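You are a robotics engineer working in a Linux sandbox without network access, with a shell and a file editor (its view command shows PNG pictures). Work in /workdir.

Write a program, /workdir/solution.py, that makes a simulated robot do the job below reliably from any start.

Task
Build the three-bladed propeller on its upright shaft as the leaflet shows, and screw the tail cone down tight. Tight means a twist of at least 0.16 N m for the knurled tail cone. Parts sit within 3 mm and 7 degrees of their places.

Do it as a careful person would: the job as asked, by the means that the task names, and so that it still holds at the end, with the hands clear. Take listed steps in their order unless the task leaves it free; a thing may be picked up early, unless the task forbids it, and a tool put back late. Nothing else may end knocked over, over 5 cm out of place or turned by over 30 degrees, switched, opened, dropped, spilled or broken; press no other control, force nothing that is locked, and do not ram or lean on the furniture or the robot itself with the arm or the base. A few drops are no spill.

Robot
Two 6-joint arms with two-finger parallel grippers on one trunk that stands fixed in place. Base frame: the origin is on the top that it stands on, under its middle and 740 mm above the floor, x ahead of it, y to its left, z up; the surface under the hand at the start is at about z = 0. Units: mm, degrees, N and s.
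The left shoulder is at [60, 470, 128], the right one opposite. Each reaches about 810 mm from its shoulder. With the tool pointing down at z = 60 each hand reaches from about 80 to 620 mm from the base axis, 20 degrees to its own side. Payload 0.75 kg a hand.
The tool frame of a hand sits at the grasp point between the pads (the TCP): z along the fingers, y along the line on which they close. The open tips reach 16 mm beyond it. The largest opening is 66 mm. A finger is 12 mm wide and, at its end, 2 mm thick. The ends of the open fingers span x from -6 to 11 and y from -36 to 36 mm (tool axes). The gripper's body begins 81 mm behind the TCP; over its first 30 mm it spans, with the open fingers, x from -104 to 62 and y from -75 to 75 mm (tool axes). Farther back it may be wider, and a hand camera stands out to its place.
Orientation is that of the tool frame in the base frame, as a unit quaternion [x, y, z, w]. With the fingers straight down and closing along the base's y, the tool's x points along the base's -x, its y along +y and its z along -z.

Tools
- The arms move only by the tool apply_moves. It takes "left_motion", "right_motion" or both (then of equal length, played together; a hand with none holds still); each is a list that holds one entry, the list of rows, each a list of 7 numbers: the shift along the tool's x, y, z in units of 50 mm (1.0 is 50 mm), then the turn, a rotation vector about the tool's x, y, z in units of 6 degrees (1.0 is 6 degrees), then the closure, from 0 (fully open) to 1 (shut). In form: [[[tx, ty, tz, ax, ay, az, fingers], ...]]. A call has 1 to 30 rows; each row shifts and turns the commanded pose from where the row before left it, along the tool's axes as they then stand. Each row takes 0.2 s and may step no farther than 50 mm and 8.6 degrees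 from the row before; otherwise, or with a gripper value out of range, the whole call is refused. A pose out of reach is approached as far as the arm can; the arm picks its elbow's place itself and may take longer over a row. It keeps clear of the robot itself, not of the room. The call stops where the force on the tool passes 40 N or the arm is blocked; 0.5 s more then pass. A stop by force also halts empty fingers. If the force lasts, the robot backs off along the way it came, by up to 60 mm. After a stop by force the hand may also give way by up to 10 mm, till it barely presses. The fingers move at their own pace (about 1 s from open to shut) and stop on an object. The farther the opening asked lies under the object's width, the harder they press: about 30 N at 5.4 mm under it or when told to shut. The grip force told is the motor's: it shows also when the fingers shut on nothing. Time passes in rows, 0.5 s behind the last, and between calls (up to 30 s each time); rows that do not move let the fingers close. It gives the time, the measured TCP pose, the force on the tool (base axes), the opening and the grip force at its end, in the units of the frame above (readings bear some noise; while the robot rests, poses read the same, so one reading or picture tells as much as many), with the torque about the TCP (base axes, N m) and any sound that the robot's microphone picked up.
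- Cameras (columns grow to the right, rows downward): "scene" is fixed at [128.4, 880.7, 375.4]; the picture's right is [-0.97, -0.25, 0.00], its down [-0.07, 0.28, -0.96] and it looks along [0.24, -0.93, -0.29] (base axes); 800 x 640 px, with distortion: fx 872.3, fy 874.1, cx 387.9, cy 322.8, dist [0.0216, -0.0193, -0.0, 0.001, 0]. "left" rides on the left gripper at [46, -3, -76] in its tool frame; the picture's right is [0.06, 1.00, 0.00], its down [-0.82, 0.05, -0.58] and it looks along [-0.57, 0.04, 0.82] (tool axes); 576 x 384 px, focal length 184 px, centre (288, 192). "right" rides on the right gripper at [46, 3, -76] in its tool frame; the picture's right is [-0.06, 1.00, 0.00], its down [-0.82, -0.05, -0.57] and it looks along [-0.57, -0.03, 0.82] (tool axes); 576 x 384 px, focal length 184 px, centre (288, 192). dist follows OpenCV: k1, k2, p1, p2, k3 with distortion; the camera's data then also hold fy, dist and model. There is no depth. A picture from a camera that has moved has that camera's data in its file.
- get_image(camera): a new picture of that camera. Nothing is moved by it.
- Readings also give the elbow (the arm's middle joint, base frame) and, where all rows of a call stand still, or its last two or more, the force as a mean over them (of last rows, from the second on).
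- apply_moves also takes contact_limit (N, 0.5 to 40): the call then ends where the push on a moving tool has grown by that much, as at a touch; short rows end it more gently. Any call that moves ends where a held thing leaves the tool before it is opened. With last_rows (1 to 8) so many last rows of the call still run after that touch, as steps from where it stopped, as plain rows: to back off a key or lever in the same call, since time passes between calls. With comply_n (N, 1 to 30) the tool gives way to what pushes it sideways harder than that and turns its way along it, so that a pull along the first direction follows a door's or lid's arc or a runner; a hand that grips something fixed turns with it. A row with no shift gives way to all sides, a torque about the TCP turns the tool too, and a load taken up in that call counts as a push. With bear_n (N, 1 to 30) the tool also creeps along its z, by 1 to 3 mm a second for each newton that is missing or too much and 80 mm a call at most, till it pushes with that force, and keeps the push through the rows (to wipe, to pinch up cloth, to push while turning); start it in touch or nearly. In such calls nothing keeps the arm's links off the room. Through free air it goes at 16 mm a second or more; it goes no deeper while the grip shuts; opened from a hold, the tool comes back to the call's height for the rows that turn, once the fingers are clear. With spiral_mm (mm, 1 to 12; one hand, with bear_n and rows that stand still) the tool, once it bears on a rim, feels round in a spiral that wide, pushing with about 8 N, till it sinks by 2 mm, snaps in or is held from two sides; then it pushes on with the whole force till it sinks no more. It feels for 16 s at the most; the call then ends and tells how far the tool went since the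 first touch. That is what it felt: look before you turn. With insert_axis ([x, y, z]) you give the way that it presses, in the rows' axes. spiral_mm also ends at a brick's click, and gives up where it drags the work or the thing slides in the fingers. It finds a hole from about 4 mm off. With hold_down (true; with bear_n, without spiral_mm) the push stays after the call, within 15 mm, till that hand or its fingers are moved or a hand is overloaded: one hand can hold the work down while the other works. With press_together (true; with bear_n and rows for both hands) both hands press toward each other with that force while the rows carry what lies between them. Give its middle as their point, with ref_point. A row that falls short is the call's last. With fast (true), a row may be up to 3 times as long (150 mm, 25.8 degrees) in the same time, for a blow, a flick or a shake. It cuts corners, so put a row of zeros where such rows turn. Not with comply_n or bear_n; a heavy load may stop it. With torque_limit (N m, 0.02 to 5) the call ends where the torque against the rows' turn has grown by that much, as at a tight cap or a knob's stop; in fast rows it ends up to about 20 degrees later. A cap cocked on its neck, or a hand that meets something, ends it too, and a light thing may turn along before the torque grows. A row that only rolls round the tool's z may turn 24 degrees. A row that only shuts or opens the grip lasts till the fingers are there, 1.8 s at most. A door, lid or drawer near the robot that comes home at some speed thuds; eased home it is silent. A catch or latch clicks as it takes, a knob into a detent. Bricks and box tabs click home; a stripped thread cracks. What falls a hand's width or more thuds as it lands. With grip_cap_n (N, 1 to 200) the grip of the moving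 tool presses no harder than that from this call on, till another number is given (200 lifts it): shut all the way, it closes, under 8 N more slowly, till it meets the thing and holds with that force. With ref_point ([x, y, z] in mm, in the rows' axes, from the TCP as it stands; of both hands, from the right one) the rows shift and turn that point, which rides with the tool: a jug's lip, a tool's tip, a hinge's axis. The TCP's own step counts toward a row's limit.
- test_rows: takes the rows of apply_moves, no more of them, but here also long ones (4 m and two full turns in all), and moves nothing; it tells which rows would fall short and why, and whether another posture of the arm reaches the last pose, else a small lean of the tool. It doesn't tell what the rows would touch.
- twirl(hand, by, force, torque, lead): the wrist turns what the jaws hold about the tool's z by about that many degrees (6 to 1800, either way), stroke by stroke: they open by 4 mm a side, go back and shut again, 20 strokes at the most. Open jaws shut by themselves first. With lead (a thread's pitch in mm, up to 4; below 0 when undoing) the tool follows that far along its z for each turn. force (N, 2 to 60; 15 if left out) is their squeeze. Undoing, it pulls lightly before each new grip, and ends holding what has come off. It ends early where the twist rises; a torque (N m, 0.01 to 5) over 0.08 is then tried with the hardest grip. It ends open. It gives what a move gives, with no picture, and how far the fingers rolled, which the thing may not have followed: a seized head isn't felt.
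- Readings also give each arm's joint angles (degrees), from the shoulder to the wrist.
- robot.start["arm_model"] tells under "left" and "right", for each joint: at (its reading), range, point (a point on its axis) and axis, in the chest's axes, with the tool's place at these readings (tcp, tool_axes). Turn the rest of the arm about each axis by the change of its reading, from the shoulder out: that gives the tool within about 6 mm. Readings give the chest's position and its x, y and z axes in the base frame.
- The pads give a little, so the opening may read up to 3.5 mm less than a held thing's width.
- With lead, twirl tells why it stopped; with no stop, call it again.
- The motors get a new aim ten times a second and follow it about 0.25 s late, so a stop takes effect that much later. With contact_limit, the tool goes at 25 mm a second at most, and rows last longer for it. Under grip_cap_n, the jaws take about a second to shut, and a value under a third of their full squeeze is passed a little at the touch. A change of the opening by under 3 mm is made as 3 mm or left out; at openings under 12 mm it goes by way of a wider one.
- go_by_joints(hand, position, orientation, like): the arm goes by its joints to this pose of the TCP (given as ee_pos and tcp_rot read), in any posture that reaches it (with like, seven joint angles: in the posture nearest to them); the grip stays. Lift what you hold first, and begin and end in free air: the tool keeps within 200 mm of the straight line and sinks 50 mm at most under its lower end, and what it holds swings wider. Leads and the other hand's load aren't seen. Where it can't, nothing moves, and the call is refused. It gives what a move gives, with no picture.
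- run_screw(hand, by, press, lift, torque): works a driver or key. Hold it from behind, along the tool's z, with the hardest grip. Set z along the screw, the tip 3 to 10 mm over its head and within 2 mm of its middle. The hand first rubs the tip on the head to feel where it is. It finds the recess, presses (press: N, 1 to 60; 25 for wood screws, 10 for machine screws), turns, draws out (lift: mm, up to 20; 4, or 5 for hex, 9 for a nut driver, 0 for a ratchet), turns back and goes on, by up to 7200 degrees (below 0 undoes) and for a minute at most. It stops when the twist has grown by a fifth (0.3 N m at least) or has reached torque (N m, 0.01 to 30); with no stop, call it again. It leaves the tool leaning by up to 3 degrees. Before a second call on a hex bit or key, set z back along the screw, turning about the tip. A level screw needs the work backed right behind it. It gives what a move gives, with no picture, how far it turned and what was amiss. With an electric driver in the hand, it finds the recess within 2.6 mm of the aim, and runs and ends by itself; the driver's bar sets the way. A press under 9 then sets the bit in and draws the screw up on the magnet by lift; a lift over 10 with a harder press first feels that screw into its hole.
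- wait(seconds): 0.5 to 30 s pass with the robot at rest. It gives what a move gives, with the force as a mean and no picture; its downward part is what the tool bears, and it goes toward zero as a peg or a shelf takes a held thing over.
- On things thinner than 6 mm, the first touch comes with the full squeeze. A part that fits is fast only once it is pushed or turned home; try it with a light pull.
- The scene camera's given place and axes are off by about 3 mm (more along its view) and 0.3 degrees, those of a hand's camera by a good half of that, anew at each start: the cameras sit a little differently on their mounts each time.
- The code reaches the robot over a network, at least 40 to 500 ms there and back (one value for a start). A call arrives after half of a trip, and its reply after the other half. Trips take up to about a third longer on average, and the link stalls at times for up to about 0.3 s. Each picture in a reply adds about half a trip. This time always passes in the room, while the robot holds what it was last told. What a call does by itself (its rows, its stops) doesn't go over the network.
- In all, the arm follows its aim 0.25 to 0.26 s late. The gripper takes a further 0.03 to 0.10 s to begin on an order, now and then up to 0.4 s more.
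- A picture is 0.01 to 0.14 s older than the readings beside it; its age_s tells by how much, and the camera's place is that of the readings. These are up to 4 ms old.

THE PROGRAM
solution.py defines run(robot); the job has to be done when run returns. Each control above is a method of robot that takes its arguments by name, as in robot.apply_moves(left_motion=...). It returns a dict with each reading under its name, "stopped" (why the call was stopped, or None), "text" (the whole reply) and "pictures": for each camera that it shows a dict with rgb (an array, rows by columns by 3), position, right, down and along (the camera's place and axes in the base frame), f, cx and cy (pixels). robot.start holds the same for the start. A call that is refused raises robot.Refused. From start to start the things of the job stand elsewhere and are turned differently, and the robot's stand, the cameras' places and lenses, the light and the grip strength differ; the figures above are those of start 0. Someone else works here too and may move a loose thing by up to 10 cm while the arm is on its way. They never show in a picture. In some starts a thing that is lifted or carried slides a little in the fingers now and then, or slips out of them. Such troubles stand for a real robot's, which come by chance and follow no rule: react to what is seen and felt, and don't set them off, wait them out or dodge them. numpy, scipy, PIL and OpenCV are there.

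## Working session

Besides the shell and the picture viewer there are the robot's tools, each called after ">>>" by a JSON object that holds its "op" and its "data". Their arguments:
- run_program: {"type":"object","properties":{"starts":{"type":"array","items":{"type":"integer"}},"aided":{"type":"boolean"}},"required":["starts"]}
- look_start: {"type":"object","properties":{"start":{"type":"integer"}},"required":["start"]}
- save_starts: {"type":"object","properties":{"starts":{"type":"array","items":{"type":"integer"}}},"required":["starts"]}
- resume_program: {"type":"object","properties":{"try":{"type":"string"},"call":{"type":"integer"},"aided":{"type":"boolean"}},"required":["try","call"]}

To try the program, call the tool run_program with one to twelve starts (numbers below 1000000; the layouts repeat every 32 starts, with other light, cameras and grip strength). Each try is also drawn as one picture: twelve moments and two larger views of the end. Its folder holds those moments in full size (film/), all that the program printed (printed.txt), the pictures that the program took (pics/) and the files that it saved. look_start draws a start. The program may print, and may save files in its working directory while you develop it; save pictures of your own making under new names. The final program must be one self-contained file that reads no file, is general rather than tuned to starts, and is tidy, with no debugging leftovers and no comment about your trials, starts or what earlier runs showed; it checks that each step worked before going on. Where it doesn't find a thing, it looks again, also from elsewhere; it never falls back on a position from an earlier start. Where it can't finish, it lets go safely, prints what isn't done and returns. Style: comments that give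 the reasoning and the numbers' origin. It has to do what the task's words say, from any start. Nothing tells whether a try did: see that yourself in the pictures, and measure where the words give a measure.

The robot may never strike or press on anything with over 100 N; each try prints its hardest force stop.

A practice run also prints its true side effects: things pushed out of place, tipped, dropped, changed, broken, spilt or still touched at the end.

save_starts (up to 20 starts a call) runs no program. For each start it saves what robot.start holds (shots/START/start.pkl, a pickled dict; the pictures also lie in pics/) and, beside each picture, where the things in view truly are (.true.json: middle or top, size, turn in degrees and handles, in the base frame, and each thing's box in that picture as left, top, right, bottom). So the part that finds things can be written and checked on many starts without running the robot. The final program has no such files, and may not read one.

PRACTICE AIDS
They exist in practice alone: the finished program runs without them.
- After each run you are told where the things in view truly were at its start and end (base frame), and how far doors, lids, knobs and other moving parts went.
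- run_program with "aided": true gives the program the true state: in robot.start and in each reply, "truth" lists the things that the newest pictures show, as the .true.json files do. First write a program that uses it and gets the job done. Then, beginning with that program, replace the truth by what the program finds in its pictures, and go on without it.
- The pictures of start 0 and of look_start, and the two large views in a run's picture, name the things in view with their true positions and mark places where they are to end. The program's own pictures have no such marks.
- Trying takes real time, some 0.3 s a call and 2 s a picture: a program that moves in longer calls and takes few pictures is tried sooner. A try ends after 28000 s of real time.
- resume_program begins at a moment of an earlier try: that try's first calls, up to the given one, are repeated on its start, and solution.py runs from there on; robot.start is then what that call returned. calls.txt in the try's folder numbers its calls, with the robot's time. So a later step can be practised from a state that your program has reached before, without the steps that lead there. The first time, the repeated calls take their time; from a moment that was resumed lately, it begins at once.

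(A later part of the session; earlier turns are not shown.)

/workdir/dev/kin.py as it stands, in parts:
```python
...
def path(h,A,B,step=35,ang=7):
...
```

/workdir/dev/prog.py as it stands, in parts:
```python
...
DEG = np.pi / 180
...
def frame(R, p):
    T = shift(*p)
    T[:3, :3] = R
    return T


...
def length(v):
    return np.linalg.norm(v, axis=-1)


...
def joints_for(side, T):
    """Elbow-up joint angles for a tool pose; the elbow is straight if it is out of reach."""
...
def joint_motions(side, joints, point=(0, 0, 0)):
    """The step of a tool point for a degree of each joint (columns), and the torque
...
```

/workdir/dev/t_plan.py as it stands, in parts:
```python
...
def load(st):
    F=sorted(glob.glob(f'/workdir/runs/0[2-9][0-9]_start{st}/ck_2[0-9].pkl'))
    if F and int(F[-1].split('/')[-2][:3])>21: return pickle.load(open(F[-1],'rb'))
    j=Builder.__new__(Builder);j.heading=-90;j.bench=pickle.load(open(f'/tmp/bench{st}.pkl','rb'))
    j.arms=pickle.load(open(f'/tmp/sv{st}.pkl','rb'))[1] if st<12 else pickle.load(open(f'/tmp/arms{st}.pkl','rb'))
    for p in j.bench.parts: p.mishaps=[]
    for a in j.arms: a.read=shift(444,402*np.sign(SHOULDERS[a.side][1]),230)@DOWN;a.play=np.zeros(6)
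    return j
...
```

```bash
cd /workdir && cat src/d_bench.py src/d_plan.py; cat dev/rec.py dev/calls.py
```

```text
# ---------------------------------------------------------------------- the work place

class Part:
    def __init__(self, kind, pose, score=0.):
        self.kind, self.pose, self.score = kind, pose, score
        self.fitted = False  # on the shaft or a dowel
        self.home = False  # seen to sit there as it should
        self.in_hand = None  # its pose in the tool's axes while it is held
        self.anchor = None  # the same, as it was when taken or after its last slide
        self.mishaps = []  # the arm and its pose at each pick that failed

    @property
    def shape(self):
        return SHAPES[self.kind]

    @property
    def middle(self):
        return carry(self.pose, self.shape.middle)


def rim(xs, ys, heights):
    corners = box(xs, ys, (0,))[[0, 1, 3, 2]]
    line = np.vstack([np.linspace(a, b, int(length(b - a) / 4))
                      for a, b in zip(corners, np.roll(corners, 1, 0))])
    return np.vstack([line + (0, 0, z) for z in heights])


BOARD_EDGE = rim(BOARD_X, BOARD_Y, (BOARD_TOP,))
FIXTURE_POINTS = np.vstack([rim(*[(-BLOCK_HALF, BLOCK_HALF)] * 2, (BLOCK_TOP, 25)),
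                            STEELWORK.skin(), STANDS.skin(3)])
# The trunk and the pedestals of the arms, as far out as test_rows keeps a hand from them.
ROBOT_POINTS = np.vstack([
    lathe([(60, 10), (60, 30), (60, 50), (50, 70), (45, 90), (40, 110), (30, 140)], 40),
    *(lathe([(118, 10), (118, 35), (112, 60), (100, 85), (82, 105), (70, 130), (70, 170)],
            48, at[:2]) for at in SHOULDERS.values())])
HAND_PLANES = np.array([np.resize(planes_of(solid), (12, 4))
                        for solid in (*finger_solids(0), *BODY)])
AROUND_BLOCK = Shape([box(*[(-BLOCK_HALF - 10, BLOCK_HALF + 10)] * 2, (0, BLOCK_TOP + 4))],
                     step=50)
SILL = 592  # from the board's middle, as it is first found, to the window sill on the right


class Bench:
    """What is known of the table: the board, the leaflet and the parts."""

    def __init__(self):
        # Until they are seen: where they would be most in the way.
        self.board, self.sill = shift(300, 80), 80 - SILL
        self.leaflet = np.array([0, 460.])  # its foot is at x = slope * y + offset
        self.parts = []

    @property
    def stack(self):
        return [part for part in self.parts if part.fitted]

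    def ground(self, points, inset=0, stands=False):
        """The height of what is fixed under each point."""
        x, y, _ = np.moveaxis(carry(invert(self.board), points), -1, 0)
        tops = [(BOARD_TOP, np.maximum(abs(x - np.mean(BOARD_X)) - np.ptp(BOARD_X) / 2,
                                       abs(y) - BOARD_Y[1])),
                (BLOCK_TOP, np.maximum(abs(x), abs(y)) - BLOCK_HALF)]
        if stands:
            tops += [(24, np.maximum(abs(x - px) - 11, abs(y - py) - 9)) for px, py in PEGS]
            tops += [(18, np.hypot(x - RING[0], y - RING[1]) - 18),
                     (20, np.hypot(x - WASHER_POST[0], y - WASHER_POST[1]) - 8)]
        return np.max([top * (outside < -inset) for top, outside in tops], 0)

    def before_leaflet(self, points):
        """The distance of each point in front of the leaflet's face."""
        x, y, z = np.moveaxis(points, -1, 0)
        return (np.polyval(self.leaflet, y) + z * LEAFLET_RUN / LEAFLET_TOP - x) * .89

    def let_down(self, kind, pose):
        """The pose lowered or raised till the part touches what is under it."""
        points = carry(pose, SKINS[kind][::3])
        return shift(z=(self.ground(points, 1.5, True) - points[:, 2]).max()) @ pose

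    def obstacles(self, but=(), rims=True):
        """Points on everything that stands up from the flat tops."""
        return np.vstack([carry(self.board, FIXTURE_POINTS), ROBOT_POINTS,
                          *[carry(self.board, BOARD_EDGE)] * rims,
                          *(carry(p.pose, SKINS[p.kind]) for p in self.parts
                            if p not in but and p.in_hand is None)])

    def headroom(self, poses, half):
        """The hand's clearance from the flat tops and the leaflet. A fingertip that
        grazes a top does no harm on an arm this soft, so that counts 3 mm more."""
        corners = carry(poses, np.vstack([*both(finger_solids(half)), *BODY]))
        return np.minimum(corners[..., 2] - self.ground(corners) + 3,
                          self.before_leaflet(corners) - 2).min(-1)

    @staticmethod
    def elbowroom(pose, half, points):
        """The hand's clearance from these points, up to 30 mm."""
        local = carry(invert(pose), points)
        local[:, 1] = abs(local[:, 1])
        local = local[(local[:, 2] < 46) & (local[:, 1] < 110) & (abs(local[:, 0] + 30) < 130)]
        planes = HAND_PLANES.copy()
        planes[:2, :, 3] -= planes[:2, :, 1] * half
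        return (planes[..., :3] @ local.T + planes[..., 3:]).max(1).min(initial=30)

    def room(self, poses, half, points):
        return np.minimum(self.headroom(poses, half),
                          [self.elbowroom(pose, half, points) for pose in poses])

    def strain(self, arm, joints):
        """A cost that grows toward the ends of the joints' ranges; infinite beyond them."""
        waist, shoulder, elbow, twist, pitch, roll = np.moveaxis(joints, -1, 0)
        base = SHOULDERS[arm.side]
        # A nearly straight elbow loses its hold on the reach, a straight wrist on the roll.
        cost = (ramp(elbow, 45, 24) ** 2 * 6 + ramp(elbow, 140, 165) ** 2 * 6
                + ramp(pitch, 108, 122) ** 2 * 4 + ramp(pitch, 35, 15) ** 2 * 4
                + ramp(abs(roll), 150, 169) ** 2 * 4 + (twist / 70) ** 2)
        valid = ((24 < elbow) & (elbow < 165) & (15 < pitch) & (pitch < 122)
                 & (abs(roll) < 169) & (abs(twist) < 110) & (shoulder < 65))
        valid &= (length((joints[..., None, :] - arm.barred) / (10, 10, 6, 20, 15, 40)) > 1).all(-1)
        # The robot refuses to bring the forearm within some 100 mm of its trunk.
        reach = length((links(arm.side, joints)[3, ..., :3, 3] - base)[..., :2])
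        way = np.stack([np.cos(waist * DEG), np.sin(waist * DEG)], -1)
        nearest = np.clip(-way @ base[:2], 0, reach)
        valid &= length(base[:2] + way * nearest[..., None]) > 110
        if arm.side == 'right':  # leaning back swings the upper arm's top toward the sill
            lean = UPPER_ARM[2] * np.sin(shoulder * DEG) - 25
            valid &= base[1] + lean * np.sin(waist * DEG) - 40 * np.cos(waist * DEG) > self.sill
        return np.where(valid, cost, np.inf)

    def landmarks(self, view):
        """The fixed shapes to be sought in a view; the two plainest come first."""
        block = [(BLOCK, self.board)]
        return [Target(view, BOARD, self.board, ('wood', 'green'), block),
                Target(view, BLOCK, self.board, ('blue', 'not blue'), [(STEELWORK, self.board)]),
                Target(view, STEELWORK, self.board, ('not blue', 'blue')),
                Target(view, STANDS, self.board, None, block),
                Target(view, BOARD_RIM, self.board, None, block)]

    def find_board(self, views):
        """Places the board by the block, the one blue square of its size on the table."""
        grid = np.stack(np.mgrid[60:560:4, -400:400:4, BLOCK_TOP:BLOCK_TOP + 1], -1)[:, :, 0]
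        blue = cv2.blur(mosaic(views, 'blue', grid), (28, 28))
        found = blue.max() > .35  # the propeller hides up to half of it
        if found:
            self.board = shift(*grid[blue > blue.max() - .02].mean(0)[:2])
        return found

    def follow_board(self, views):
        """Finds the board's place and heading anew, and shifts what is on it along."""
        before = self.board
        riders = [part for part in self.parts if self.ground(part.middle) > 0]
        if not self.find_board(views):
            raise Trouble('the blue block is not to be seen')
        rough = self.board

        def fitted(heading):
            self.board = rough @ turn(2, heading)
            step, share, _ = fit([t for view in views for t in self.landmarks(view)[:2]],
                                 rough[:3, 3], spread(10, 10, .01, .01, .01, 5),
                                 (9, 6, 4, 2.5, 1.5, 1))
            return share, nudge(self.board, step)

        self.board = best_of(map(fitted, range(-30, 31, 10)))[1]
        for part in riders:
            part.pose = self.board @ invert(before) @ part.pose

    def stray_area(self, view):
        """The area (square mm) that tells that the board has been moved: blue beside the
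        block, and the green table where the board should be."""
        grid = np.stack(np.mgrid[-200:201:4, -268:269:4, BOARD_TOP:BOARD_TOP + 1], -1)
        points = carry(self.board, grid.reshape(-1, 3))
        rays = view.eye - points
        # Far or slanting rays would strike too far from where they seem to.
        points = points[view.shows(points) & (length(rays) < np.minimum(350, 2.4 * rays[:, 2]))]
        if not len(points):
            return 0
        back, pixels = invert(self.board), view.project(points)
        beside = ~AROUND_BLOCK.hides(carry(back, points), carry(back, view.eye))
        blue = (sample(view.colour('blue'), pixels) > .8) & beside
        green = (sample(view.colour('green'), pixels) > .8) & (self.ground(points, 10) > 0)
        return 16 * (blue | green).sum()

    def find_leaflet(self, views):
        """Fits a line to the foot of the leaflet, where white paper begins."""
        x, y = self.board[:2, 3]
        grid = np.stack(np.mgrid[x + 155:x + 300:2, y - 280:y + 340:10, 0:1], -1)[:, :, 0]
        paper = cv2.blur(mosaic(views, 'steel', grid), (1, 7)) > .5
        foot = grid[paper.argmax(0), np.arange(paper.shape[1])][paper.sum(0) > 12]
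        if len(foot) > 10:
            slopes = np.tan(np.arange(-12, 12.1, .5) * DEG)
            offsets = foot[:, 0] - np.outer(slopes, foot[:, 1])
            middles = np.median(offsets, 1)
            best = np.minimum(abs(offsets - middles[:, None]), 5).sum(1).argmin()
            self.leaflet = np.array([slopes[best], middles[best] - 1])

    def cover_leaflet(self, view):
        """Masks the leaflet, whose drawings have the parts' colours."""
        pixels = np.stack(np.meshgrid(*map(np.arange, view.free.shape[::-1])), -1)
        view.free &= self.before_leaflet(view.on_level(pixels, 0)) > 0


def mosaic(views, colour, grid):
    """A colour's share at each point of a level grid, as a mean over the views."""
    total, weight = 0, 1e-6
    for view in views:
        pixels, depth = view.project(grid), view.depth(grid)
        share = sample(view.free, pixels) * (depth > 50) * (300 / length(grid - view.eye)) ** 4
        total, weight = total + share * sample(view.colour(colour), pixels), weight + share
    return np.float32(total / weight)


# ---------------------------------------------------------------------------- planning

class Grips:
    """The ways to hold one kind of part, as tool poses in its axes.

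    The fingertips reach one of the depths beyond the point at height z on the part's
    axis; the shallower ones hold less well. The hand spins about that axis, tilts about
    the closing line and may come from another side. half is half the width held. A part
    that the pads straighten as they shut can be approached askew by one of the slants.
    """

    def __init__(self, half, z, depths, spins, tilts, symmetries, sides=(0,), slants=(0,),
                 axis=TIP_MIDDLE):
        ways = list(itertools.product(depths, spins, tilts, sides))
        self.half, self.point, self.symmetries = half, (0, 0, z), symmetries
        self.poses = np.array([shift(z=z) @ turn(0, side) @ turn(2, spin) @ turn(1, tilt) @ DOWN
                               @ shift(-TIP_MIDDLE if tilt else -axis, 0, depth - TIP)
                               for depth, spin, tilt, side in ways])
        self.costs = np.array([.8 * (depths[0] - depth) for depth, *_ in ways])
        self.approaches = np.concatenate([symmetries @ turn(0, slant) for slant in slants])
        self.approach_costs = np.repeat((np.array(slants) / 11) ** 2, len(symmetries))


ROUND, THIRDS = turn(2, np.arange(0, 360, 10)), turn(2, (0, 120, 240))
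GRIPS = {
    'bearing': Grips(10.9, 18, (7, 3), (0,), range(-110, 111, 10), ROUND),
    'washer': Grips(16, 2, (6.5, 4, 1.5), (0,), range(-40, 41, 10), ROUND),
    'dowelled half': Grips(26, 7, (4.5,), range(0, 120, 10), range(-30, 31, 10), THIRDS),
    # Deeper fingers would land on the hub beside the root. From the side, the root can
    # only be taken to a better place.
    'vane': Grips(8, 0, (1.4, -2.2), (0, 180), range(-30, 31, 10), turn(0, (0, 180)),
                  sides=(0, 90), slants=(0, -12, 12, -24, 24)),
    # The fingers have to come down between the blades.
    'toothed half': Grips(26, 10, (6,), (2, 62), range(-30, 31, 10), THIRDS),
    # The cone is screwed on about the tool's z, so its axis has to lie there.
    'cone': Grips(16, 8.5, (6, 2.5), (0,), range(-130, 131, 10), ROUND, axis=.5),
}
# How parts rest on a flat top when they don't stand.
LYING = {'vane': turn(1, 9) @ turn(0, -16), 'bearing': turn(1, 103), 'cone': turn(1, 106)}
SPARE, NARROW = 6.5, 3  # the gap between an open finger and the part; where room is short
BACK_OFF = 45  # the hand pauses this far before a part, which its camera then sees well
DETOUR = 5  # the cost of setting a part down and taking it anew


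def tightness(room):
    """The cost of having only this much room (mm) around the hand. The soft arm gives way
    to what it brushes, so that is left as a last resort."""
    return np.where(room > -2, 6 * ramp(room, 8, 1) ** 2 + 24 * ramp(room, 1, -2), np.inf)


def opening(bench, kind, pose, points):
    """The cost of getting the fingers round a part between these points, and the gap
    that they should leave on either side of it."""
    options = []
    for spare, cost in ((SPARE, 0), (NARROW, 2)):
        if not options or options[0][0] > cost:
            room = bench.elbowroom(pose, GRIPS[kind].half + spare, points)
            options.append((cost + tightness(room), spare))
    return min(options)


def rate(bench, arm, part, places, grips=None, rise=0, extras=0, seated=False):
    """For each grip, the least cost of holding the part at one of the places, and that
    place. rise is how far the part has to come down to it; without, it is picked there."""
    ways = GRIPS[part.kind]
    grips = ways.poses if grips is None else grips
    poses = places[None] @ grips[:, None]
    lean = angle_between(poses[..., :3, 2], -UP)
    costs = np.where(lean < 62, (lean / 33) ** 2 + extras, np.inf)
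    some = poses[np.isfinite(costs)]
    joints = arm.joints_at(some)
    away = arm.joints_at(shift(z=rise) @ some if rise else some @ shift(z=-BACK_OFF))
    strain = np.maximum(bench.strain(arm, joints), bench.strain(arm, away))
    strain[abs(joints - away).max(-1) > 40] = np.inf  # the wrist would flip on the way
    winding = abs(joints[:, 5] - arm.joints[5]) / 400  # tips the scales between equals
    costs[np.isfinite(costs)] += (strain + winding
                                  + tightness(bench.headroom(some, ways.half + SPARE)))
    points = bench.obstacles(but=[part, *(bench.stack if seated else ())])
    points = points[length(points - places[0, :3, 3]) < 260]
    best, chosen = np.full(len(grips), np.inf), np.zeros(len(grips), int)
    for i, row in enumerate(costs):
        for j in np.argsort(row):
            if row[j] >= best[i]:
                break
            cost = row[j] + opening(bench, part.kind, poses[i, j], points)[0]
            if cost < best[i]:
                best[i], chosen[i] = cost, j
    return best, places[chosen]


def rate_seats(bench, arm, part, seats, grips=None):
    ways = GRIPS[part.kind]
    places = np.concatenate([seat @ ways.symmetries for seat in seats])
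    rise = SHAFT_TOP + 12 - seats[0][2, 3]
    costs, places = rate(bench, arm, part, places, grips, rise, seated=True)
    if part.kind == 'cone':
        grips = ways.poses if grips is None else grips
        costs[angle_between(grips[:, :3, 2], -UP) > 9] = np.inf
    return costs, places


def rate_rest(bench, arm, part, rest, grips=None):
    """Rates setting the part down at a resting pose. Let go within 25 degrees of
    upright, the cone and the bearing right themselves: they topple only beyond 48. A
    vane that is let go on the edge of its blade falls flat."""
    symmetries = GRIPS[part.kind].symmetries
    axis, leans = 1, (0,)
    if part.kind in ('cone', 'bearing') and rest[2, 2] > .99:
        leans = (0, -8, 8, -16, 16, -24, 24)
    elif part.kind == 'vane':
        axis, leans = 0, (0, -20, 20, -40)
    places = np.concatenate([shift(z=16 * abs(np.sin(lean * DEG))) @ rest @ symmetries
                             @ turn(axis, lean) for lean in leans])
    extras = np.repeat((np.array(leans) / 14) ** 2, len(symmetries))
    return rate(bench, arm, part, places, grips, 40, extras)


def free_spots(bench, part):
    """Two free spots that both arms reach, and one that is handy for each arm. Near the
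    block they are best, as the camera finds its landmarks there."""
    grid = np.stack(np.mgrid[110:480:10, -300:301:10, 0:1], -1).reshape(-1, 3).astype(float)
    radius = 50 if part.kind == 'vane' else 32
    under = bench.ground(grid[:, None] + lathe([(radius, 0)], 12))
    room = np.minimum(KDTree(bench.obstacles([part], rims=False)[:, :2]).query(grid[:, :2])[0],
                      bench.before_leaflet(grid) - 60) - radius
    room[(np.ptp(under, axis=1) > 0) | (under[:, 0] > BOARD_TOP) | (room < 4)
         | (abs(grid[:, 1] - bench.board[1, 3]) > BOARD_Y[1])] = -np.inf
    reaches = [length((grid - at)[:, :2]) for at in SHOULDERS.values()]
    shared = np.maximum(np.max(reaches, 0) - 520, 0)
    remote = np.maximum(length(grid - bench.board[:3, 3]) - 140, 0)
    spots = []
    for stretch in (shared, shared, *(abs(reach - 430) for reach in reaches)):
        worth = np.minimum(room, 35) - stretch / 3 - remote / 4
        if np.isfinite(worth.max()):
            spots.append(grid[worth.argmax()])
            room[length(grid - spots[-1]) < 60] = -np.inf
    if not spots:
        raise Trouble(f'there is no room to set the {part.kind} down')
    return spots


def resting_places(bench, part, attitudes=None):
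    """Poses in which the part can be left; by default those in which it lies still."""
    if attitudes is None:
        attitudes = [np.eye(4)] * (part.kind != 'vane')
        if 'half' in part.kind:
            attitudes = turn(2, (0, 30, 60, 90))
        elif part.kind in LYING:
            attitudes += [turn(2, heading) @ LYING[part.kind] for heading in range(0, 360, 30)]
    return [bench.let_down(part.kind, shift(*spot - carry(A, part.shape.middle)) @ A)
            for spot in free_spots(bench, part) for A in attitudes]


class Plan:
    """An arm takes a part with a grip, which is the tool's pose in the part's axes."""

    def __init__(self, cost, arm, part, grip):
        self.cost, self.arm, self.part, self.grip = cost, arm, part, grip

    @property
    def goal(self):
        return self.part.pose @ self.grip


class Planner:
    """Finds the cheapest way of a part to a seat. Where no one grip does it all, the part
    is handed to the other arm, turned or stood up by way of one or two rests."""

    def __init__(self, bench, arms, part, seats):
        self.bench, self.arms, self.part, self.seats = bench, arms, part, seats
        self.ways = GRIPS[part.kind]
        self.seating = np.array([rate_seats(bench, arm, part, seats)[0] for arm in arms])

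    def picking(self, pose):
        """Per arm and grip: the cost of picking the part up, and the tool's pose for it."""
        costs, places = zip(*(rate(self.bench, arm, self.part, pose @ self.ways.approaches,
                                   extras=self.ways.approach_costs) for arm in self.arms))
        return np.array(costs) + self.ways.costs, np.array(places) @ self.ways.poses

    def detours(self):
        """The rests, the cost from each on, and per rest, arm and grip the cost by way of it."""
        rests = resting_places(self.bench, self.part)
        picks = np.array([self.picking(rest)[0] for rest in rests])
        puts = DETOUR + np.array([[rate_rest(self.bench, arm, self.part, rest)[0]
                                   for arm in self.arms] for rest in rests])
        onward = (picks + self.seating).min((1, 2))
        onward = np.minimum(onward, (picks + (puts + onward[:, None, None]).min(0)).min((1, 2)))
        return rests, onward, puts + onward[:, None, None]

    def pick(self, arms):
        """The best way for one of these arms to take the part from where it lies."""
        first, goals = self.picking(self.part.pose)
        first[[arm not in arms for arm in self.arms]] = np.inf
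        for arm, goal in self.part.mishaps:  # a way like one that has failed costs more
            which = self.arms.index(arm)
            apart = length(goals[which, :, :3, 1:3] - goal[:3, 1:3]).sum(1)
            first[which] += 4 * np.exp(-(apart / .4) ** 2)
        totals = first + self.seating
        if totals.min() > DETOUR + 2 and np.isfinite(first.min()):
            totals = np.minimum(totals, first + self.detours[2].min(0))
        which, grip = np.unravel_index(totals.argmin(), totals.shape)
        return Plan(totals.min(), self.arms[which], self.part,
                    invert(self.part.pose) @ goals[which, grip])

    def allowed_pick(self, arm):
        """The arm's best way that the robot allows, or None."""
        for _ in range(12):
            plan = self.pick([arm])
            if not np.isfinite(plan.cost):
                break
            if arm.allowed(plan.goal):
                return plan
        return None

    def rest(self, arm):
        """Where the arm should leave the part that it holds; None if it can seat it."""
        grip = invert(self.part.in_hand)[None]
        seating = rate_seats(self.bench, arm, self.part, self.seats, grip)[0][0]
        if seating < DETOUR + 4:
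            return None
        rests, onward, _ = self.detours
        costs = DETOUR + np.minimum(onward, 100) + [
            rate_rest(self.bench, arm, self.part, rest, grip)[0][0] for rest in rests]
        if seating <= costs.min() + 3 and np.isfinite(seating):
            return None
        if not np.isfinite(costs.min()):
            raise Trouble(f'no way to set the {self.part.kind} down')
        return rests[costs.argmin()]


import pickle,cv2,numpy as np,time
def pack(r):
    r=dict(r)
    if 'pictures' in r: r['pictures']={k:{**p,'rgb':cv2.imencode('.png',p['rgb'])[1]} for k,p in r['pictures'].items()}
    return r
def unpack(r):
    r=dict(r)
    if 'pictures' in r: r['pictures']={k:{**p,'rgb':cv2.imdecode(p['rgb'],1)} for k,p in r['pictures'].items()}
    return r
class Rec:
    def __init__(s,robot):
        s.robot=robot;s.start=robot.start;s.Refused=robot.Refused;s.f=open('rec.pkl','wb');s.n=0;s.last=robot.start;s.wall=0;pickle.dump(('start',{},pack(robot.start)),s.f)
    def __getattr__(s,name):
        def call(**kw):
            t=time.time();r=getattr(s.robot,name)(**kw);s.wall+=time.time()-t;s.n+=1;s.last=r;pickle.dump((name,kw,pack(r)),s.f);s.f.flush();return r
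        return call
def load(run):
    f=open(f'/workdir/runs/{run}/rec.pkl','rb');L=[]
    while True:
        try: L.append(pickle.load(f))
        except EOFError: return L
class End(BaseException): pass
class Replay:
    """feeds recorded replies; moves are matched loosely, pictures in order"""
    class Refused(Exception): pass
    def __init__(s,run,n=0): s.L=load(run);s.start=unpack(s.L[0][2]);s.n=n;s.last=s.start;s.wall=0
    def __getattr__(s,name):
        def call(**kw):
            if s.n+1>=len(s.L): raise End()
            if name=='get_image':
                while s.L[s.n+1][0]!=name:
                    s.n+=1
                    if s.n+1>=len(s.L): raise End()
            elif s.L[s.n+1][0]=='get_image':
                return [r for k,_,r in s.L[:s.n+1] if k!='get_image'][-1]
            s.n+=1;s.last=unpack(s.L[s.n][2]);return s.last
        return call
import sys,rec,numpy as np
np.set_printoptions(precision=1,suppress=True,linewidth=200)
run,a,b=sys.argv[1],int(sys.argv[2]),int(sys.argv[3]);base=int(sys.argv[4]) if len(sys.argv)>4 else 0
L=rec.load(run)
for n in range(a,b+1):
    name,k,r=L[n-base]
    if name=='get_image': print(n,'img');continue
    s='left' if 'left_motion' in k else 'right';rows=np.array(k[s+'_motion'][0])
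    print(n,s[0],len(rows),'d',(rows[:,:6].sum(0)*[50,50,50,6,6,6]),'q',np.array(r[s+'_joint angles'])[[0,1,3,4,5,6]],'p',np.array(r[s+'_ee_pos']),'F',np.array(r[s+'_wrist_force']),'w',r[s+'_grip_width'],r['text'].split('time_s')[0][:150].strip())
```

```bash
cd /workdir && export OMP_NUM_THREADS=1 OPENBLAS_NUM_THREADS=1 && cat > dev/t_fric.py <<'EOF'
import sys,glob,pickle,numpy as np,rec,os
from prog import *
np.set_printoptions(precision=2,suppress=True,linewidth=200)
rows=[]
for run in sorted(glob.glob('/workdir/runs/02[789]_*')):
    run=os.path.basename(run);L=rec.load(run)
    for n,(name,k,r) in enumerate(L):
        if name!='apply_moves':continue
        s='left' if 'left_motion' in k else 'right'
        T=frame(Rotation.from_quat(r[s+'_tcp_rot']).as_matrix(),r[s+'_ee_pos']);q=joints_for(s,T)
        M=joint_motions(s,q)[0];F=np.array(r[s+'_wrist_force']);Q=np.array(r[s+'_torque'])
        tau=M[:3].T@F/DEG/1000+M[3:].T@Q
        rows.append((run,n,s,T[2,3],length(F),tau,q,F))
pickle.dump(rows,open('/tmp/fric.pkl','wb'))
free=[r for r in rows if r[3]>150]
print(len(rows),len(free))
for name,sel in (('free',free),('all',rows)):
    t=np.array([r[5] for r in sel]);f=np.array([r[4] for r in sel])
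    print(name,'F',np.percentile(f,[50,90,99,99.9,100]),(f>14).mean(),(f>22).mean())
    for p in (0,.1,1,10,50,90,99,99.9,100):print(p,np.percentile(t,p,axis=0))
for run in sorted({r[0] for r in free}):
    t=np.array([r[5] for r in free if r[0]==run]);print(run,abs(t).max(0),max(r[4] for r in free if r[0]==run))
EOF
cd dev && python t_fric.py
```

```text
13574 2117
free F [ 6.37 18.17 25.15 28.59 32.4 ] 0.19083608880491262 0.05148795465281058
0 [-1.83 -3.03 -4.91 -0.47 -4.49 -0.12]
0.1 [-1.51 -2.54 -4.74 -0.45 -3.52 -0.09]
1 [-1.05 -2.08 -4.07 -0.35 -2.84 -0.07]
10 [-0.44 -1.15 -2.64 -0.17 -1.36 -0.04]
50 [-0.01 -0.02  0.13 -0.    0.14 -0.  ]
90 [0.43 2.19 4.89 0.18 3.16 0.04]
99 [0.96 3.36 6.18 0.35 4.53 0.07]
99.9 [1.57 4.5  7.13 0.46 5.18 0.08]
100 [1.85 5.25 7.54 0.59 6.01 0.1 ]
all F [ 6.21 15.94 24.19 27.54 32.4 ] 0.14328864004714897 0.023500810372771474
0 [ -3.74 -12.6  -10.67  -1.7   -5.04  -0.48]
0.1 [ -2.1  -10.74  -7.78  -0.76  -4.31  -0.36]
1 [-1.23 -5.22 -5.03 -0.46 -3.07 -0.25]
10 [-0.49 -1.67 -2.66 -0.19 -1.35 -0.04]
50 [-0.01 -0.08  0.45 -0.    0.4  -0.  ]
90 [0.48 1.79 3.94 0.2  2.57 0.04]
99 [1.2  3.38 5.97 0.45 4.35 0.09]
99.9 [2.58 4.52 6.86 0.74 5.11 0.34]
100 [3.79 6.55 7.94 1.58 6.01 0.37]
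027_start10 [0.67 3.1  5.68 0.36 4.3  0.07] 23.139576487049197
027_start25 [1.6  2.94 5.93 0.36 4.27 0.1 ] 23.249301064763216
027_start28 [0.87 3.26 5.98 0.28 4.12 0.05] 22.42008028531566
027_start3 [1.4  3.32 6.32 0.44 4.64 0.07] 25.392321674080925
027_start5 [0.92 4.22 6.85 0.37 4.99 0.07] 27.024988436630274
027_start6 [1.49 2.99 5.43 0.41 3.92 0.08] 21.104738804353868
027_start8 [1.44 3.4  6.32 0.41 4.82 0.07] 27.953711739230624
027_start9 [1.05 2.71 5.26 0.3  4.01 0.06] 22.702202536317923
028_start11 [1.59 2.77 5.75 0.29 4.53 0.09] 24.763884994079586
028_start13 [1.42 2.79 5.45 0.39 4.25 0.07] 23.611226143510635
028_start14 [1.03 3.32 6.34 0.42 4.44 0.09] 23.65375234502974
028_start15 [1.42 3.77 6.32 0.4  4.66 0.07] 25.410824465176255
028_start16 [0.83 2.84 5.87 0.41 4.35 0.06] 23.88995604851545
028_start17 [0.99 3.86 6.28 0.32 4.64 0.07] 26.42158208737698
028_start18 [1.34 3.75 6.32 0.36 4.44 0.08] 24.05410567865702
028_start19 [1.28 3.95 6.55 0.34 4.5  0.08] 24.788707106261107
028_start20 [1.14 3.23 5.83 0.37 4.19 0.08] 23.408972638712708
028_start21 [1.08 4.35 7.32 0.47 5.02 0.07] 26.774801586566426
028_start22 [0.74 3.03 5.7  0.41 4.08 0.06] 23.105843416763648
028_start23 [1.85 3.27 6.1  0.45 4.27 0.08] 24.214664978066494
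029_start32 [1.17 3.17 5.82 0.38 4.41 0.07] 24.30246901037012
029_start33 [1.25 5.01 7.05 0.53 5.2  0.08] 28.676296832052774
029_start34 [1.13 5.25 7.54 0.46 6.01 0.09] 32.4015431731268
029_start36 [1.3  2.55 5.33 0.45 4.13 0.04] 22.557925436528954
029_start39 [1.51 3.36 6.14 0.33 4.48 0.12] 24.735804009572842
029_start44 [1.83 3.45 5.92 0.59 4.26 0.08] 23.069243594014953
029_start56 [0.99 3.38 5.8  0.3  4.65 0.07] 26.179763176927327
029_start58 [1.24 4.52 6.56 0.39 4.68 0.07] 25.61893830743187
029_start59 [1.18 4.09 6.15 0.37 5.46 0.07] 29.073183520213263
029_start61 [1.7  4.14 7.06 0.4  4.84 0.07] 26.14287665885298
029_start62 [1.45 2.35 5.29 0.28 3.8  0.08] 21.630996278488883
029_start63 [0.89 2.65 5.65 0.47 4.21 0.07] 24.079244174184538
```

```bash
cd /workdir/dev && export OMP_NUM_THREADS=1 OPENBLAS_NUM_THREADS=1 && cat > t_fric2.py <<'EOF'
import pickle,re,glob,os,numpy as np
np.set_printoptions(precision=1,suppress=True,linewidth=200)
rows=pickle.load(open('/tmp/fric.pkl','rb'));D={(r[0],r[1]):r for r in rows}
tot=0
for f in sorted(glob.glob('/workdir/runs/02[789]_*/log.txt')):
    run=f.split('/')[-2]
    for l in open(f):
        if 'settle False' in l:
            n=int(l[1:].split()[0]);tot+=1
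            while (run,n) not in D:n-=1
            r=D[run,n]
            if r[4]>22:print(run,n,'z',round(r[3]),'F',r[7],'tau',r[5][:3],l.split('False')[1].strip())
print(tot)
EOF
python t_fric2.py
```

```text
027_start10 162 z 34 F [-13.8  17.5  -1.4] tau [0.6 2.6 5.9] [-0.4  0.1 -1.3  0.2  0.   0. ]
027_start10 218 z 121 F [-11.7 -20.6  -6.6] tau [0.7 3.7 6.1] [-0.   0.2 -2.4 -0.3  0.4 -0. ]
027_start10 218 z 121 F [-11.7 -20.6  -6.6] tau [0.7 3.7 6.1] [-0.7 -0.5 -1.3  1.   0.2 -0.5]
027_start10 218 z 121 F [-11.7 -20.6  -6.6] tau [0.7 3.7 6.1] [-0.8 -0.4 -1.8  0.3  0.1 -0.2]
027_start25 108 z 140 F [-9.9 23.5 -6.6] tau [-0.2  3.2  6.1] [-0.   0.2 -9.3  0.7  0.1  0.2]
027_start25 371 z 132 F [-6.2 21.3 -7.9] tau [1.1 4.2 6.6] [ 0.4 -0.5  0.4 -0.9 -0.2 -0.3]
027_start25 371 z 132 F [-6.2 21.3 -7.9] tau [1.1 4.2 6.6] [ 1.1 -0.9  0.4 -1.   0.1  0.3]
027_start25 371 z 132 F [-6.2 21.3 -7.9] tau [1.1 4.2 6.6] [ 1.2 -0.9  0.3 -1.   0.  -0. ]
027_start28 129 z 30 F [-16.   20.2  -2.1] tau [0.9 3.5 6.4] [ 0.5  1.   0.3 -0.3 -0.4  0. ]
027_start3 98 z 133 F [-14.2  22.   -6.3] tau [-0.5  2.8  6. ] [ 1.4 -0.9 -0.1 -0.1 -0.3  0.2]
027_start3 98 z 133 F [-14.2  22.   -6.3] tau [-0.5  2.8  6. ] [ 1.3 -0.8 -0.1  0.6  1.1  0.1]
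027_start3 98 z 133 F [-14.2  22.   -6.3] tau [-0.5  2.8  6. ] [ 1.3 -0.7 -0.1  0.6  1.1  0.1]
027_start3 200 z 111 F [ 9.7 19.2  4.9] tau [ 0.3 -2.9 -5.7] [ 0.2  0.7  5.   0.2 -0.1  0.3]
027_start3 230 z 37 F [-16.9  22.9  -1.5] tau [0.1 3.5 6.4] [-0.4  0.7 -2.2 -0.5 -0.1 -0. ]
027_start3 230 z 37 F [-16.9  22.9  -1.5] tau [0.1 3.5 6.4] [-0.6  0.9 -2.6 -0.3 -0.2 -0.1]
027_start3 230 z 37 F [-16.9  22.9  -1.5] tau [0.1 3.5 6.4] [-0.7  1.1 -2.7 -0.2 -0.1 -0.2]
027_start3 340 z 130 F [-11.5  19.6  -6.9] tau [0.1 3.2 6.6] [ 0.1 -0.8 -1.5 -0.1 -0.2 -0.3]
027_start3 340 z 130 F [-11.5  19.6  -6.9] tau [0.1 3.2 6.6] [ 0.4 -1.2 -1.5 -0.2 -0.6 -0.5]
027_start3 340 z 130 F [-11.5  19.6  -6.9] tau [0.1 3.2 6.6] [ 0.3 -1.2 -1.7 -0.3 -0.4 -0.5]
027_start3 340 z 130 F [-11.5  19.6  -6.9] tau [0.1 3.2 6.6] [ 0.2 -1.  -1.7 -0.1 -0.8 -0.5]
027_start3 511 z 140 F [-10.1  18.6  -7. ] tau [0.4 3.1 6. ] [-0.7 -0.4 -0.8 -0.5 -0.2 -0.4]
027_start3 511 z 140 F [-10.1  18.6  -7. ] tau [0.4 3.1 6. ] [-2.4 -1.1 -1.1 -0.4 -0.3 -0.4]
027_start5 318 z 38 F [-17.  -16.8  -1.8] tau [1.  3.  5.9] [ 0.1  0.5 -5.7  0.   0.2 -0. ]
027_start5 322 z 37 F [-17.5 -17.7  -1.1] tau [0.9 2.7 5.9] [ 0.3 -1.8 -4.8 -0.1  0.  -0.2]
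027_start5 322 z 37 F [-17.5 -17.7  -1.1] tau [0.9 2.7 5.9] [-0.9 -2.4 -4.8 -0.   0.1 -0.2]
027_start8 48 z 124 F [  6.2 -22.2   0.1] tau [-2.2  0.1 -3.5] [-1.3 -2.  10.1 -1.5  0.2  0. ]
027_start8 120 z 135 F [-12.2  20.8  -6.4] tau [-0.8  3.1  6. ] [ 0.5 -0.8 -2.  -0.7  0.1  0.1]
027_start8 545 z 140 F [-11.1 -19.1  -7. ] tau [-0.1  3.1  6.2] [-0.1  0.8 -2.8 -0.1 -0.1 -0.1]
027_start9 278 z 49 F [-11.2  19.1  -2.7] tau [-0.5  3.   5.2] [-0.9  0.4 -1.   0.2  0.   0.1]
028_start11 103 z 135 F [-8.1 21.1 -5.7] tau [-0.   2.8  5.4] [-0.1  0.5 -5.5  0.5  0.1  0.2]
028_start11 135 z 36 F [-10.4 -23.2  -1.9] tau [-0.1  3.2  6.1] [-0.4  0.4 -1.2  0.4 -0.1 -0.2]
028_start13 287 z 117 F [ -9.1 -21.6  -4.8] tau [-0.8  2.9  5.8] [ 0.2  0.3 -5.5 -0.2  0.3  0.5]
028_start13 287 z 117 F [ -9.1 -21.6  -4.8] tau [-0.8  2.9  5.8] [ 1.8 -0.7 -5.2 -0.2  0.1 -2.7]
028_start14 38 z 38 F [-11.2  19.   -1.7] tau [-0.2  2.7  5.5] [-0.5 -1.   1.2 -0.8  0.1  0.1]
028_start14 371 z 113 F [-12.2 -22.3  -6.5] tau [0.4 3.9 6.6] [-3.1 -0.2 -0.5  1.   0.2  0.4]
028_start14 437 z 34 F [-17.   16.6  -1. ] tau [-0.1  2.5  5.9] [ 0.7  0.6 -1.4 -0.5  0.2  0.4]
028_start14 437 z 34 F [-17.   16.6  -1. ] tau [-0.1  2.5  5.9] [-0.3  1.4 -1.5 -0.4  0.4 -0.1]
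028_start16 307 z 107 F [ 8.2 23.3  8.7] tau [ 1.6 -5.5 -6.8] [-1.2 -1.2  5.4  0.8  0.5  0.4]
028_start16 307 z 107 F [ 8.2 23.3  8.7] tau [ 1.6 -5.5 -6.8] [-0.2 -1.2  5.3  0.9  0.6  0. ]
028_start16 307 z 107 F [ 8.2 23.3  8.7] tau [ 1.6 -5.5 -6.8] [-0.  -1.3  5.2  0.9  0.6 -0.5]
028_start16 307 z 107 F [ 8.2 23.3  8.7] tau [ 1.6 -5.5 -6.8] [-0.2 -1.1  5.5  1.   0.7  0.2]
028_start17 272 z 122 F [ -9.7 -20.   -5.9] tau [0.1 3.2 5.6] [-3.4  0.6 -5.2 -0.2  0.8  0.3]
028_start17 272 z 122 F [ -9.7 -20.   -5.9] tau [0.1 3.2 5.6] [-4.6 -0.3 -5.4 -0.   1.3  0.3]
028_start17 272 z 122 F [ -9.7 -20.   -5.9] tau [0.1 3.2 5.6] [-4.6 -0.4 -5.4  0.   1.4  0.3]
028_start17 272 z 122 F [ -9.7 -20.   -5.9] tau [0.1 3.2 5.6] [-4.6 -0.4 -5.5  0.1  1.4  0.4]
028_start17 292 z 122 F [ -9.3 -19.8  -5.7] tau [-0.   3.1  5.4] [-1.4 -1.  -5.4  0.1  0.1 -0. ]
028_start17 292 z 122 F [ -9.3 -19.8  -5.7] tau [-0.   3.1  5.4] [-2.3 -1.7 -5.3  0.1  0.  -1.5]
028_start17 292 z 122 F [ -9.3 -19.8  -5.7] tau [-0.   3.1  5.4] [-2.4 -1.8 -5.4  0.   0.  -1.7]
028_start17 292 z 122 F [ -9.3 -19.8  -5.7] tau [-0.   3.1  5.4] [-2.4 -1.8 -5.4  0.1 -0.  -1.6]
028_start19 370 z 51 F [-18.8  12.6   0.7] tau [-3.7  1.2  3.9] [-2.5 -1.8 -1.9 -0.2  0.3 -0. ]
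028_start19 370 z 51 F [-18.8  12.6   0.7] tau [-3.7  1.2  3.9] [-2.5 -3.5 -1.3 -0.6  0.6 -0.6]
028_start19 370 z 51 F [-18.8  12.6   0.7] tau [-3.7  1.2  3.9] [-2.5 -3.2 -1.2 -0.6  0.8 -1.1]
028_start20 52 z 145 F [-10.2  21.3  -7.5] tau [0.5 3.5 6.3] [ 0.  -1.6 -0.9 -1.  -0.7 -0. ]
028_start20 52 z 145 F [-10.2  21.3  -7.5] tau [0.5 3.5 6.3] [-0.2 -1.1 -0.7 -1.2 -1.1  0.1]
028_start20 52 z 145 F [-10.2  21.3  -7.5] tau [0.5 3.5 6.3] [-0.3 -1.1 -0.8 -1.2 -1.1  0.1]
028_start20 52 z 145 F [-10.2  21.3  -7.5] tau [0.5 3.5 6.3] [-0.3 -1.  -0.8 -1.2 -1.1  0.2]
028_start20 105 z 133 F [-12.5  20.5  -6.1] tau [-0.7  3.   6.1] [ 0.1 -0.6 -3.7 -0.4 -0.1 -0.1]
028_start21 142 z 31 F [-17.2  21.3  -2.2] tau [-0.1  3.6  6.6] [ 1.   1.2 -4.2 -0.1  0.1  0. ]
028_start21 142 z 31 F [-17.2  21.3  -2.2] tau [-0.1  3.6  6.6] [ 1.4  1.2 -4.3  0.1  0.   0. ]
028_start21 142 z 31 F [-17.2  21.3  -2.2] tau [-0.1  3.6  6.6] [ 1.3  1.4 -1.2  0.4  0.1  0.2]
028_start22 220 z 24 F [  4.5 -25.    7.4] tau [-0.1 -7.  -7.9] [ 0.2 -1.6  2.5  0.3  0.4 -0. ]
028_start22 220 z 24 F [  4.5 -25.    7.4] tau [-0.1 -7.  -7.9] [ 0.2 -0.5  2.7  0.6  0.2  0. ]
028_start22 220 z 24 F [  4.5 -25.    7.4] tau [-0.1 -7.  -7.9] [ 0.2 -0.6  2.6  0.8  0.1  0. ]
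028_start22 316 z 54 F [-12.3  19.9  -1.9] tau [-0.9  2.6  6. ] [-0.5 -0.1 -2.3 -0.1 -0.2 -0.2]
028_start22 316 z 54 F [-12.3  19.9  -1.9] tau [-0.9  2.6  6. ] [-1.3  0.6 -2.2 -0.  -0.1 -0.1]
028_start22 316 z 54 F [-12.3  19.9  -1.9] tau [-0.9  2.6  6. ] [-1.3  0.7 -2.3 -0.  -0.1 -0.1]
029_start32 390 z 109 F [10.2 21.7  3. ] tau [ 0.1 -2.  -4.9] [-0.   1.   7.5  0.2  0.3  0.2]
029_start33 49 z 136 F [-4.5 21.8 -4. ] tau [3.2 1.6 4.8] [ 0.8  1.5  1.3 -0.4 -0.1  0.1]
029_start33 49 z 136 F [-4.5 21.8 -4. ] tau [3.2 1.6 4.8] [ 1.1  0.1  1.4 -0.5  0.  -0. ]
029_start33 49 z 136 F [-4.5 21.8 -4. ] tau [3.2 1.6 4.8] [ 1.2  0.2  1.4 -0.6 -0.  -0. ]
029_start33 49 z 136 F [-4.5 21.8 -4. ] tau [3.2 1.6 4.8] [ 1.2  0.2  1.3 -0.5  0.1 -0. ]
029_start33 267 z 112 F [ 9.6 19.  11.7] tau [-0.2 -6.4 -6.9] [-2.2 -0.5  1.4 -0.1 -0.3 -0.2]
029_start33 267 z 112 F [ 9.6 19.  11.7] tau [-0.2 -6.4 -6.9] [-2.8  1.   1.2  0.2 -0.2 -0.6]
029_start33 267 z 112 F [ 9.6 19.  11.7] tau [-0.2 -6.4 -6.9] [-2.5  1.5 -0.4  0.4 -0.2 -0.4]
029_start33 267 z 112 F [ 9.6 19.  11.7] tau [-0.2 -6.4 -6.9] [-2.5  1.6 -0.5  0.5 -0.2 -0.3]
029_start33 285 z 141 F [11.6 19.7 21. ] tau [ -0.5 -11.3 -10.7] [ -4.   -2.8 -21.6  -2.9   1.1   0.3]
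029_start33 287 z 141 F [ 7.6 13.4 19.1] tau [ -0.2 -10.4  -8.9] [ -3.4  -3.2 -22.7  -2.7   1.2   0.1]
029_start33 747 z 117 F [-11.4 -20.8  -6.8] tau [0.6 3.6 5.9] [ 0.5 -1.3 -2.3 -0.  -0.4 -0.1]
029_start33 747 z 117 F [-11.4 -20.8  -6.8] tau [0.6 3.6 5.9] [-0.8 -1.5 -2.4 -0.  -0.3  4.7]
029_start33 747 z 117 F [-11.4 -20.8  -6.8] tau [0.6 3.6 5.9] [-0.9 -1.5 -2.5  0.  -0.2  4.6]
029_start34 117 z 131 F [-8.1 23.7 -7.3] tau [0.4 3.9 6.1] [ 0.9  0.8 -0.5 -2.2 -0.3  0. ]
029_start34 117 z 131 F [-8.1 23.7 -7.3] tau [0.4 3.9 6.1] [ 0.9  0.9 -0.6 -2.1 -0.   0.1]
029_start34 117 z 131 F [-8.1 23.7 -7.3] tau [0.4 3.9 6.1] [ 0.9  0.9 -0.7 -2.  -0.1  0.1]
029_start34 160 z 124 F [  9.2 -22.5   3.8] tau [ 0.4 -2.  -5.1] [-1.1  0.2 13.7 -1.3 -0.   0.1]
029_start36 103 z 136 F [-10.   23.3  -6.8] tau [-0.6  3.6  6.1] [-1.   1.3 -6.3 -0.1 -0.1 -0. ]
029_start36 109 z 134 F [-8.5 22.8 -6.7] tau [0.1 3.5 6. ] [-1.   1.1 -4.3  0.  -0.2  0. ]
029_start36 109 z 134 F [-8.5 22.8 -6.7] tau [0.1 3.5 6. ] [-0.4  0.8 -4.6  0.  -0.3  0. ]
029_start36 109 z 134 F [-8.5 22.8 -6.7] tau [0.1 3.5 6. ] [-0.4  1.  -4.7  0.  -0.3  0. ]
029_start39 174 z 116 F [ -7.3 -23.2  -4. ] tau [-2.1  2.4  6.1] [-0.5  1.5 -0.6  0.8 -0.2  1.2]
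029_start39 174 z 116 F [ -7.3 -23.2  -4. ] tau [-2.1  2.4  6.1] [-0.5  1.2 -0.6  0.8 -0.2  0.6]
029_start39 174 z 116 F [ -7.3 -23.2  -4. ] tau [-2.1  2.4  6.1] [-0.4  1.1 -0.8  0.9 -0.3  0.1]
029_start44 93 z 133 F [-11.3  20.   -6.1] tau [-0.3  3.1  5.9] [ 0.  -1.  -1.  -0.7 -0.1 -0.2]
029_start44 93 z 133 F [-11.3  20.   -6.1] tau [-0.3  3.1  5.9] [-1.4 -0.8 -1.2 -0.7 -0.1 -0.2]
029_start44 93 z 133 F [-11.3  20.   -6.1] tau [-0.3  3.1  5.9] [-1.4 -0.7 -1.2 -0.8 -0.1 -0.2]
029_start44 93 z 133 F [-11.3  20.   -6.1] tau [-0.3  3.1  5.9] [-1.4 -0.6 -1.2 -0.8 -0.1 -0.2]
029_start44 425 z 118 F [-9.3 19.1 -6. ] tau [0.1 3.2 5.8] [ 0.3 -0.4 -4.2 -0.3 -0.3 -0. ]
029_start44 425 z 118 F [-9.3 19.1 -6. ] tau [0.1 3.2 5.8] [-0.3  0.7 -4.5  0.  -0.1 -0.2]
029_start44 425 z 118 F [-9.3 19.1 -6. ] tau [0.1 3.2 5.8] [-0.5  0.9 -5.1  0.3 -0.5 -0.4]
029_start44 519 z 36 F [ -8.9 -23.9   0.7] tau [-2.7  1.6  3.7] [ 1.4  0.3 -3.2  0.1  0.   0.2]
029_start44 519 z 36 F [ -8.9 -23.9   0.7] tau [-2.7  1.6  3.7] [ 2.1  0.  -3.2  0.3  0.5 -0.3]
029_start44 519 z 36 F [ -8.9 -23.9   0.7] tau [-2.7  1.6  3.7] [ 2.  -0.1 -3.   0.5  0.7 -0.4]
029_start58 46 z 137 F [-2.6 21.7 -3.2] tau [2.9 1.4 4.5] [-1.2 -0.3 -2.2  0.   0.2  0. ]
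029_start58 46 z 137 F [-2.6 21.7 -3.2] tau [2.9 1.4 4.5] [ 0.5 -0.9 -1.5 -0.   0.2  0.1]
029_start58 46 z 137 F [-2.6 21.7 -3.2] tau [2.9 1.4 4.5] [ 0.5 -0.8 -1.6 -0.   0.1  0.1]
029_start58 46 z 137 F [-2.6 21.7 -3.2] tau [2.9 1.4 4.5] [ 0.4 -0.8 -1.6 -0.   0.2  0.1]
029_start58 126 z 32 F [-14.9 -20.2  -1.8] tau [-0.4  3.1  6.3] [ 0.8  0.3 -1.3  0.3  0.  -0. ]
029_start59 241 z 121 F [ -9.9 -24.4  -6.3] tau [-1.1  3.7  6.1] [-1.2 -1.3 -5.4  0.1  0.5  0.1]
029_start59 241 z 121 F [ -9.9 -24.4  -6.3] tau [-1.1  3.7  6.1] [-3.  -1.2 -5.5 -0.5  1.1  3.6]
029_start59 241 z 121 F [ -9.9 -24.4  -6.3] tau [-1.1  3.7  6.1] [-2.8 -1.6 -5.7 -0.4  1.1  3.1]
029_start59 241 z 121 F [ -9.9 -24.4  -6.3] tau [-1.1  3.7  6.1] [-2.8 -1.8 -5.8 -0.2  1.1  3.6]
029_start59 263 z 119 F [ -9.4 -19.7  -6.8] tau [-0.1  4.   6.1] [ 0.   0.3 -5.   0.3 -0.   0. ]
029_start59 263 z 119 F [ -9.4 -19.7  -6.8] tau [-0.1  4.   6.1] [-1.2  0.5 -2.3  1.7 -1.8 -0.4]
029_start59 263 z 119 F [ -9.4 -19.7  -6.8] tau [-0.1  4.   6.1] [-1.3  0.6 -2.9  1.9 -2.2  0.3]
029_start59 263 z 119 F [ -9.4 -19.7  -6.8] tau [-0.1  4.   6.1] [-1.3  0.5 -3.   1.9 -2.2  0.1]
029_start61 328 z 40 F [-16.   17.4  -2. ] tau [-0.6  3.1  6. ] [ 1.2 -0.  -1.5  0.   0.2  0.2]
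029_start61 328 z 40 F [-16.   17.4  -2. ] tau [-0.6  3.1  6. ] [ 1.8  0.2 -2.   0.1  0.   0.4]
029_start61 328 z 40 F [-16.   17.4  -2. ] tau [-0.6  3.1  6. ] [ 1.8  0.2 -1.9  0.1 -0.2  0.5]
029_start62 220 z 47 F [-9.2 20.  -2.2] tau [0.7 2.7 5.5] [ 1.1  0.4 -3.3  0.   0.2  0.1]
029_start62 220 z 47 F [-9.2 20.  -2.2] tau [0.7 2.7 5.5] [ 2.7  1.3 -3.   0.1  0.3  0.1]
029_start62 220 z 47 F [-9.2 20.  -2.2] tau [0.7 2.7 5.5] [ 2.6  1.3 -3.3  0.1  0.5  0.2]
029_start63 95 z 132 F [-8.6 21.2 -5.6] tau [-0.2  2.9  5.7] [-0.  -0.6 -3.2 -0.7 -0.2  0.1]
029_start63 306 z 128 F [-8.7 18.9 -7.4] tau [-0.8  4.1  6.9] [-0.4 -1.  -0.2 -0.7 -0.4  0.1]
029_start63 306 z 128 F [-8.7 18.9 -7.4] tau [-0.8  4.1  6.9] [-0.9 -1.9  0.2 -0.7 -0.6  0.6]
029_start63 306 z 128 F [-8.7 18.9 -7.4] tau [-0.8  4.1  6.9] [-0.9 -1.7  0.1 -0.7 -0.6  0.8]
029_start63 306 z 128 F [-8.7 18.9 -7.4] tau [-0.8  4.1  6.9] [-0.9 -1.6  0.  -0.7 -0.7  0.6]
309
```

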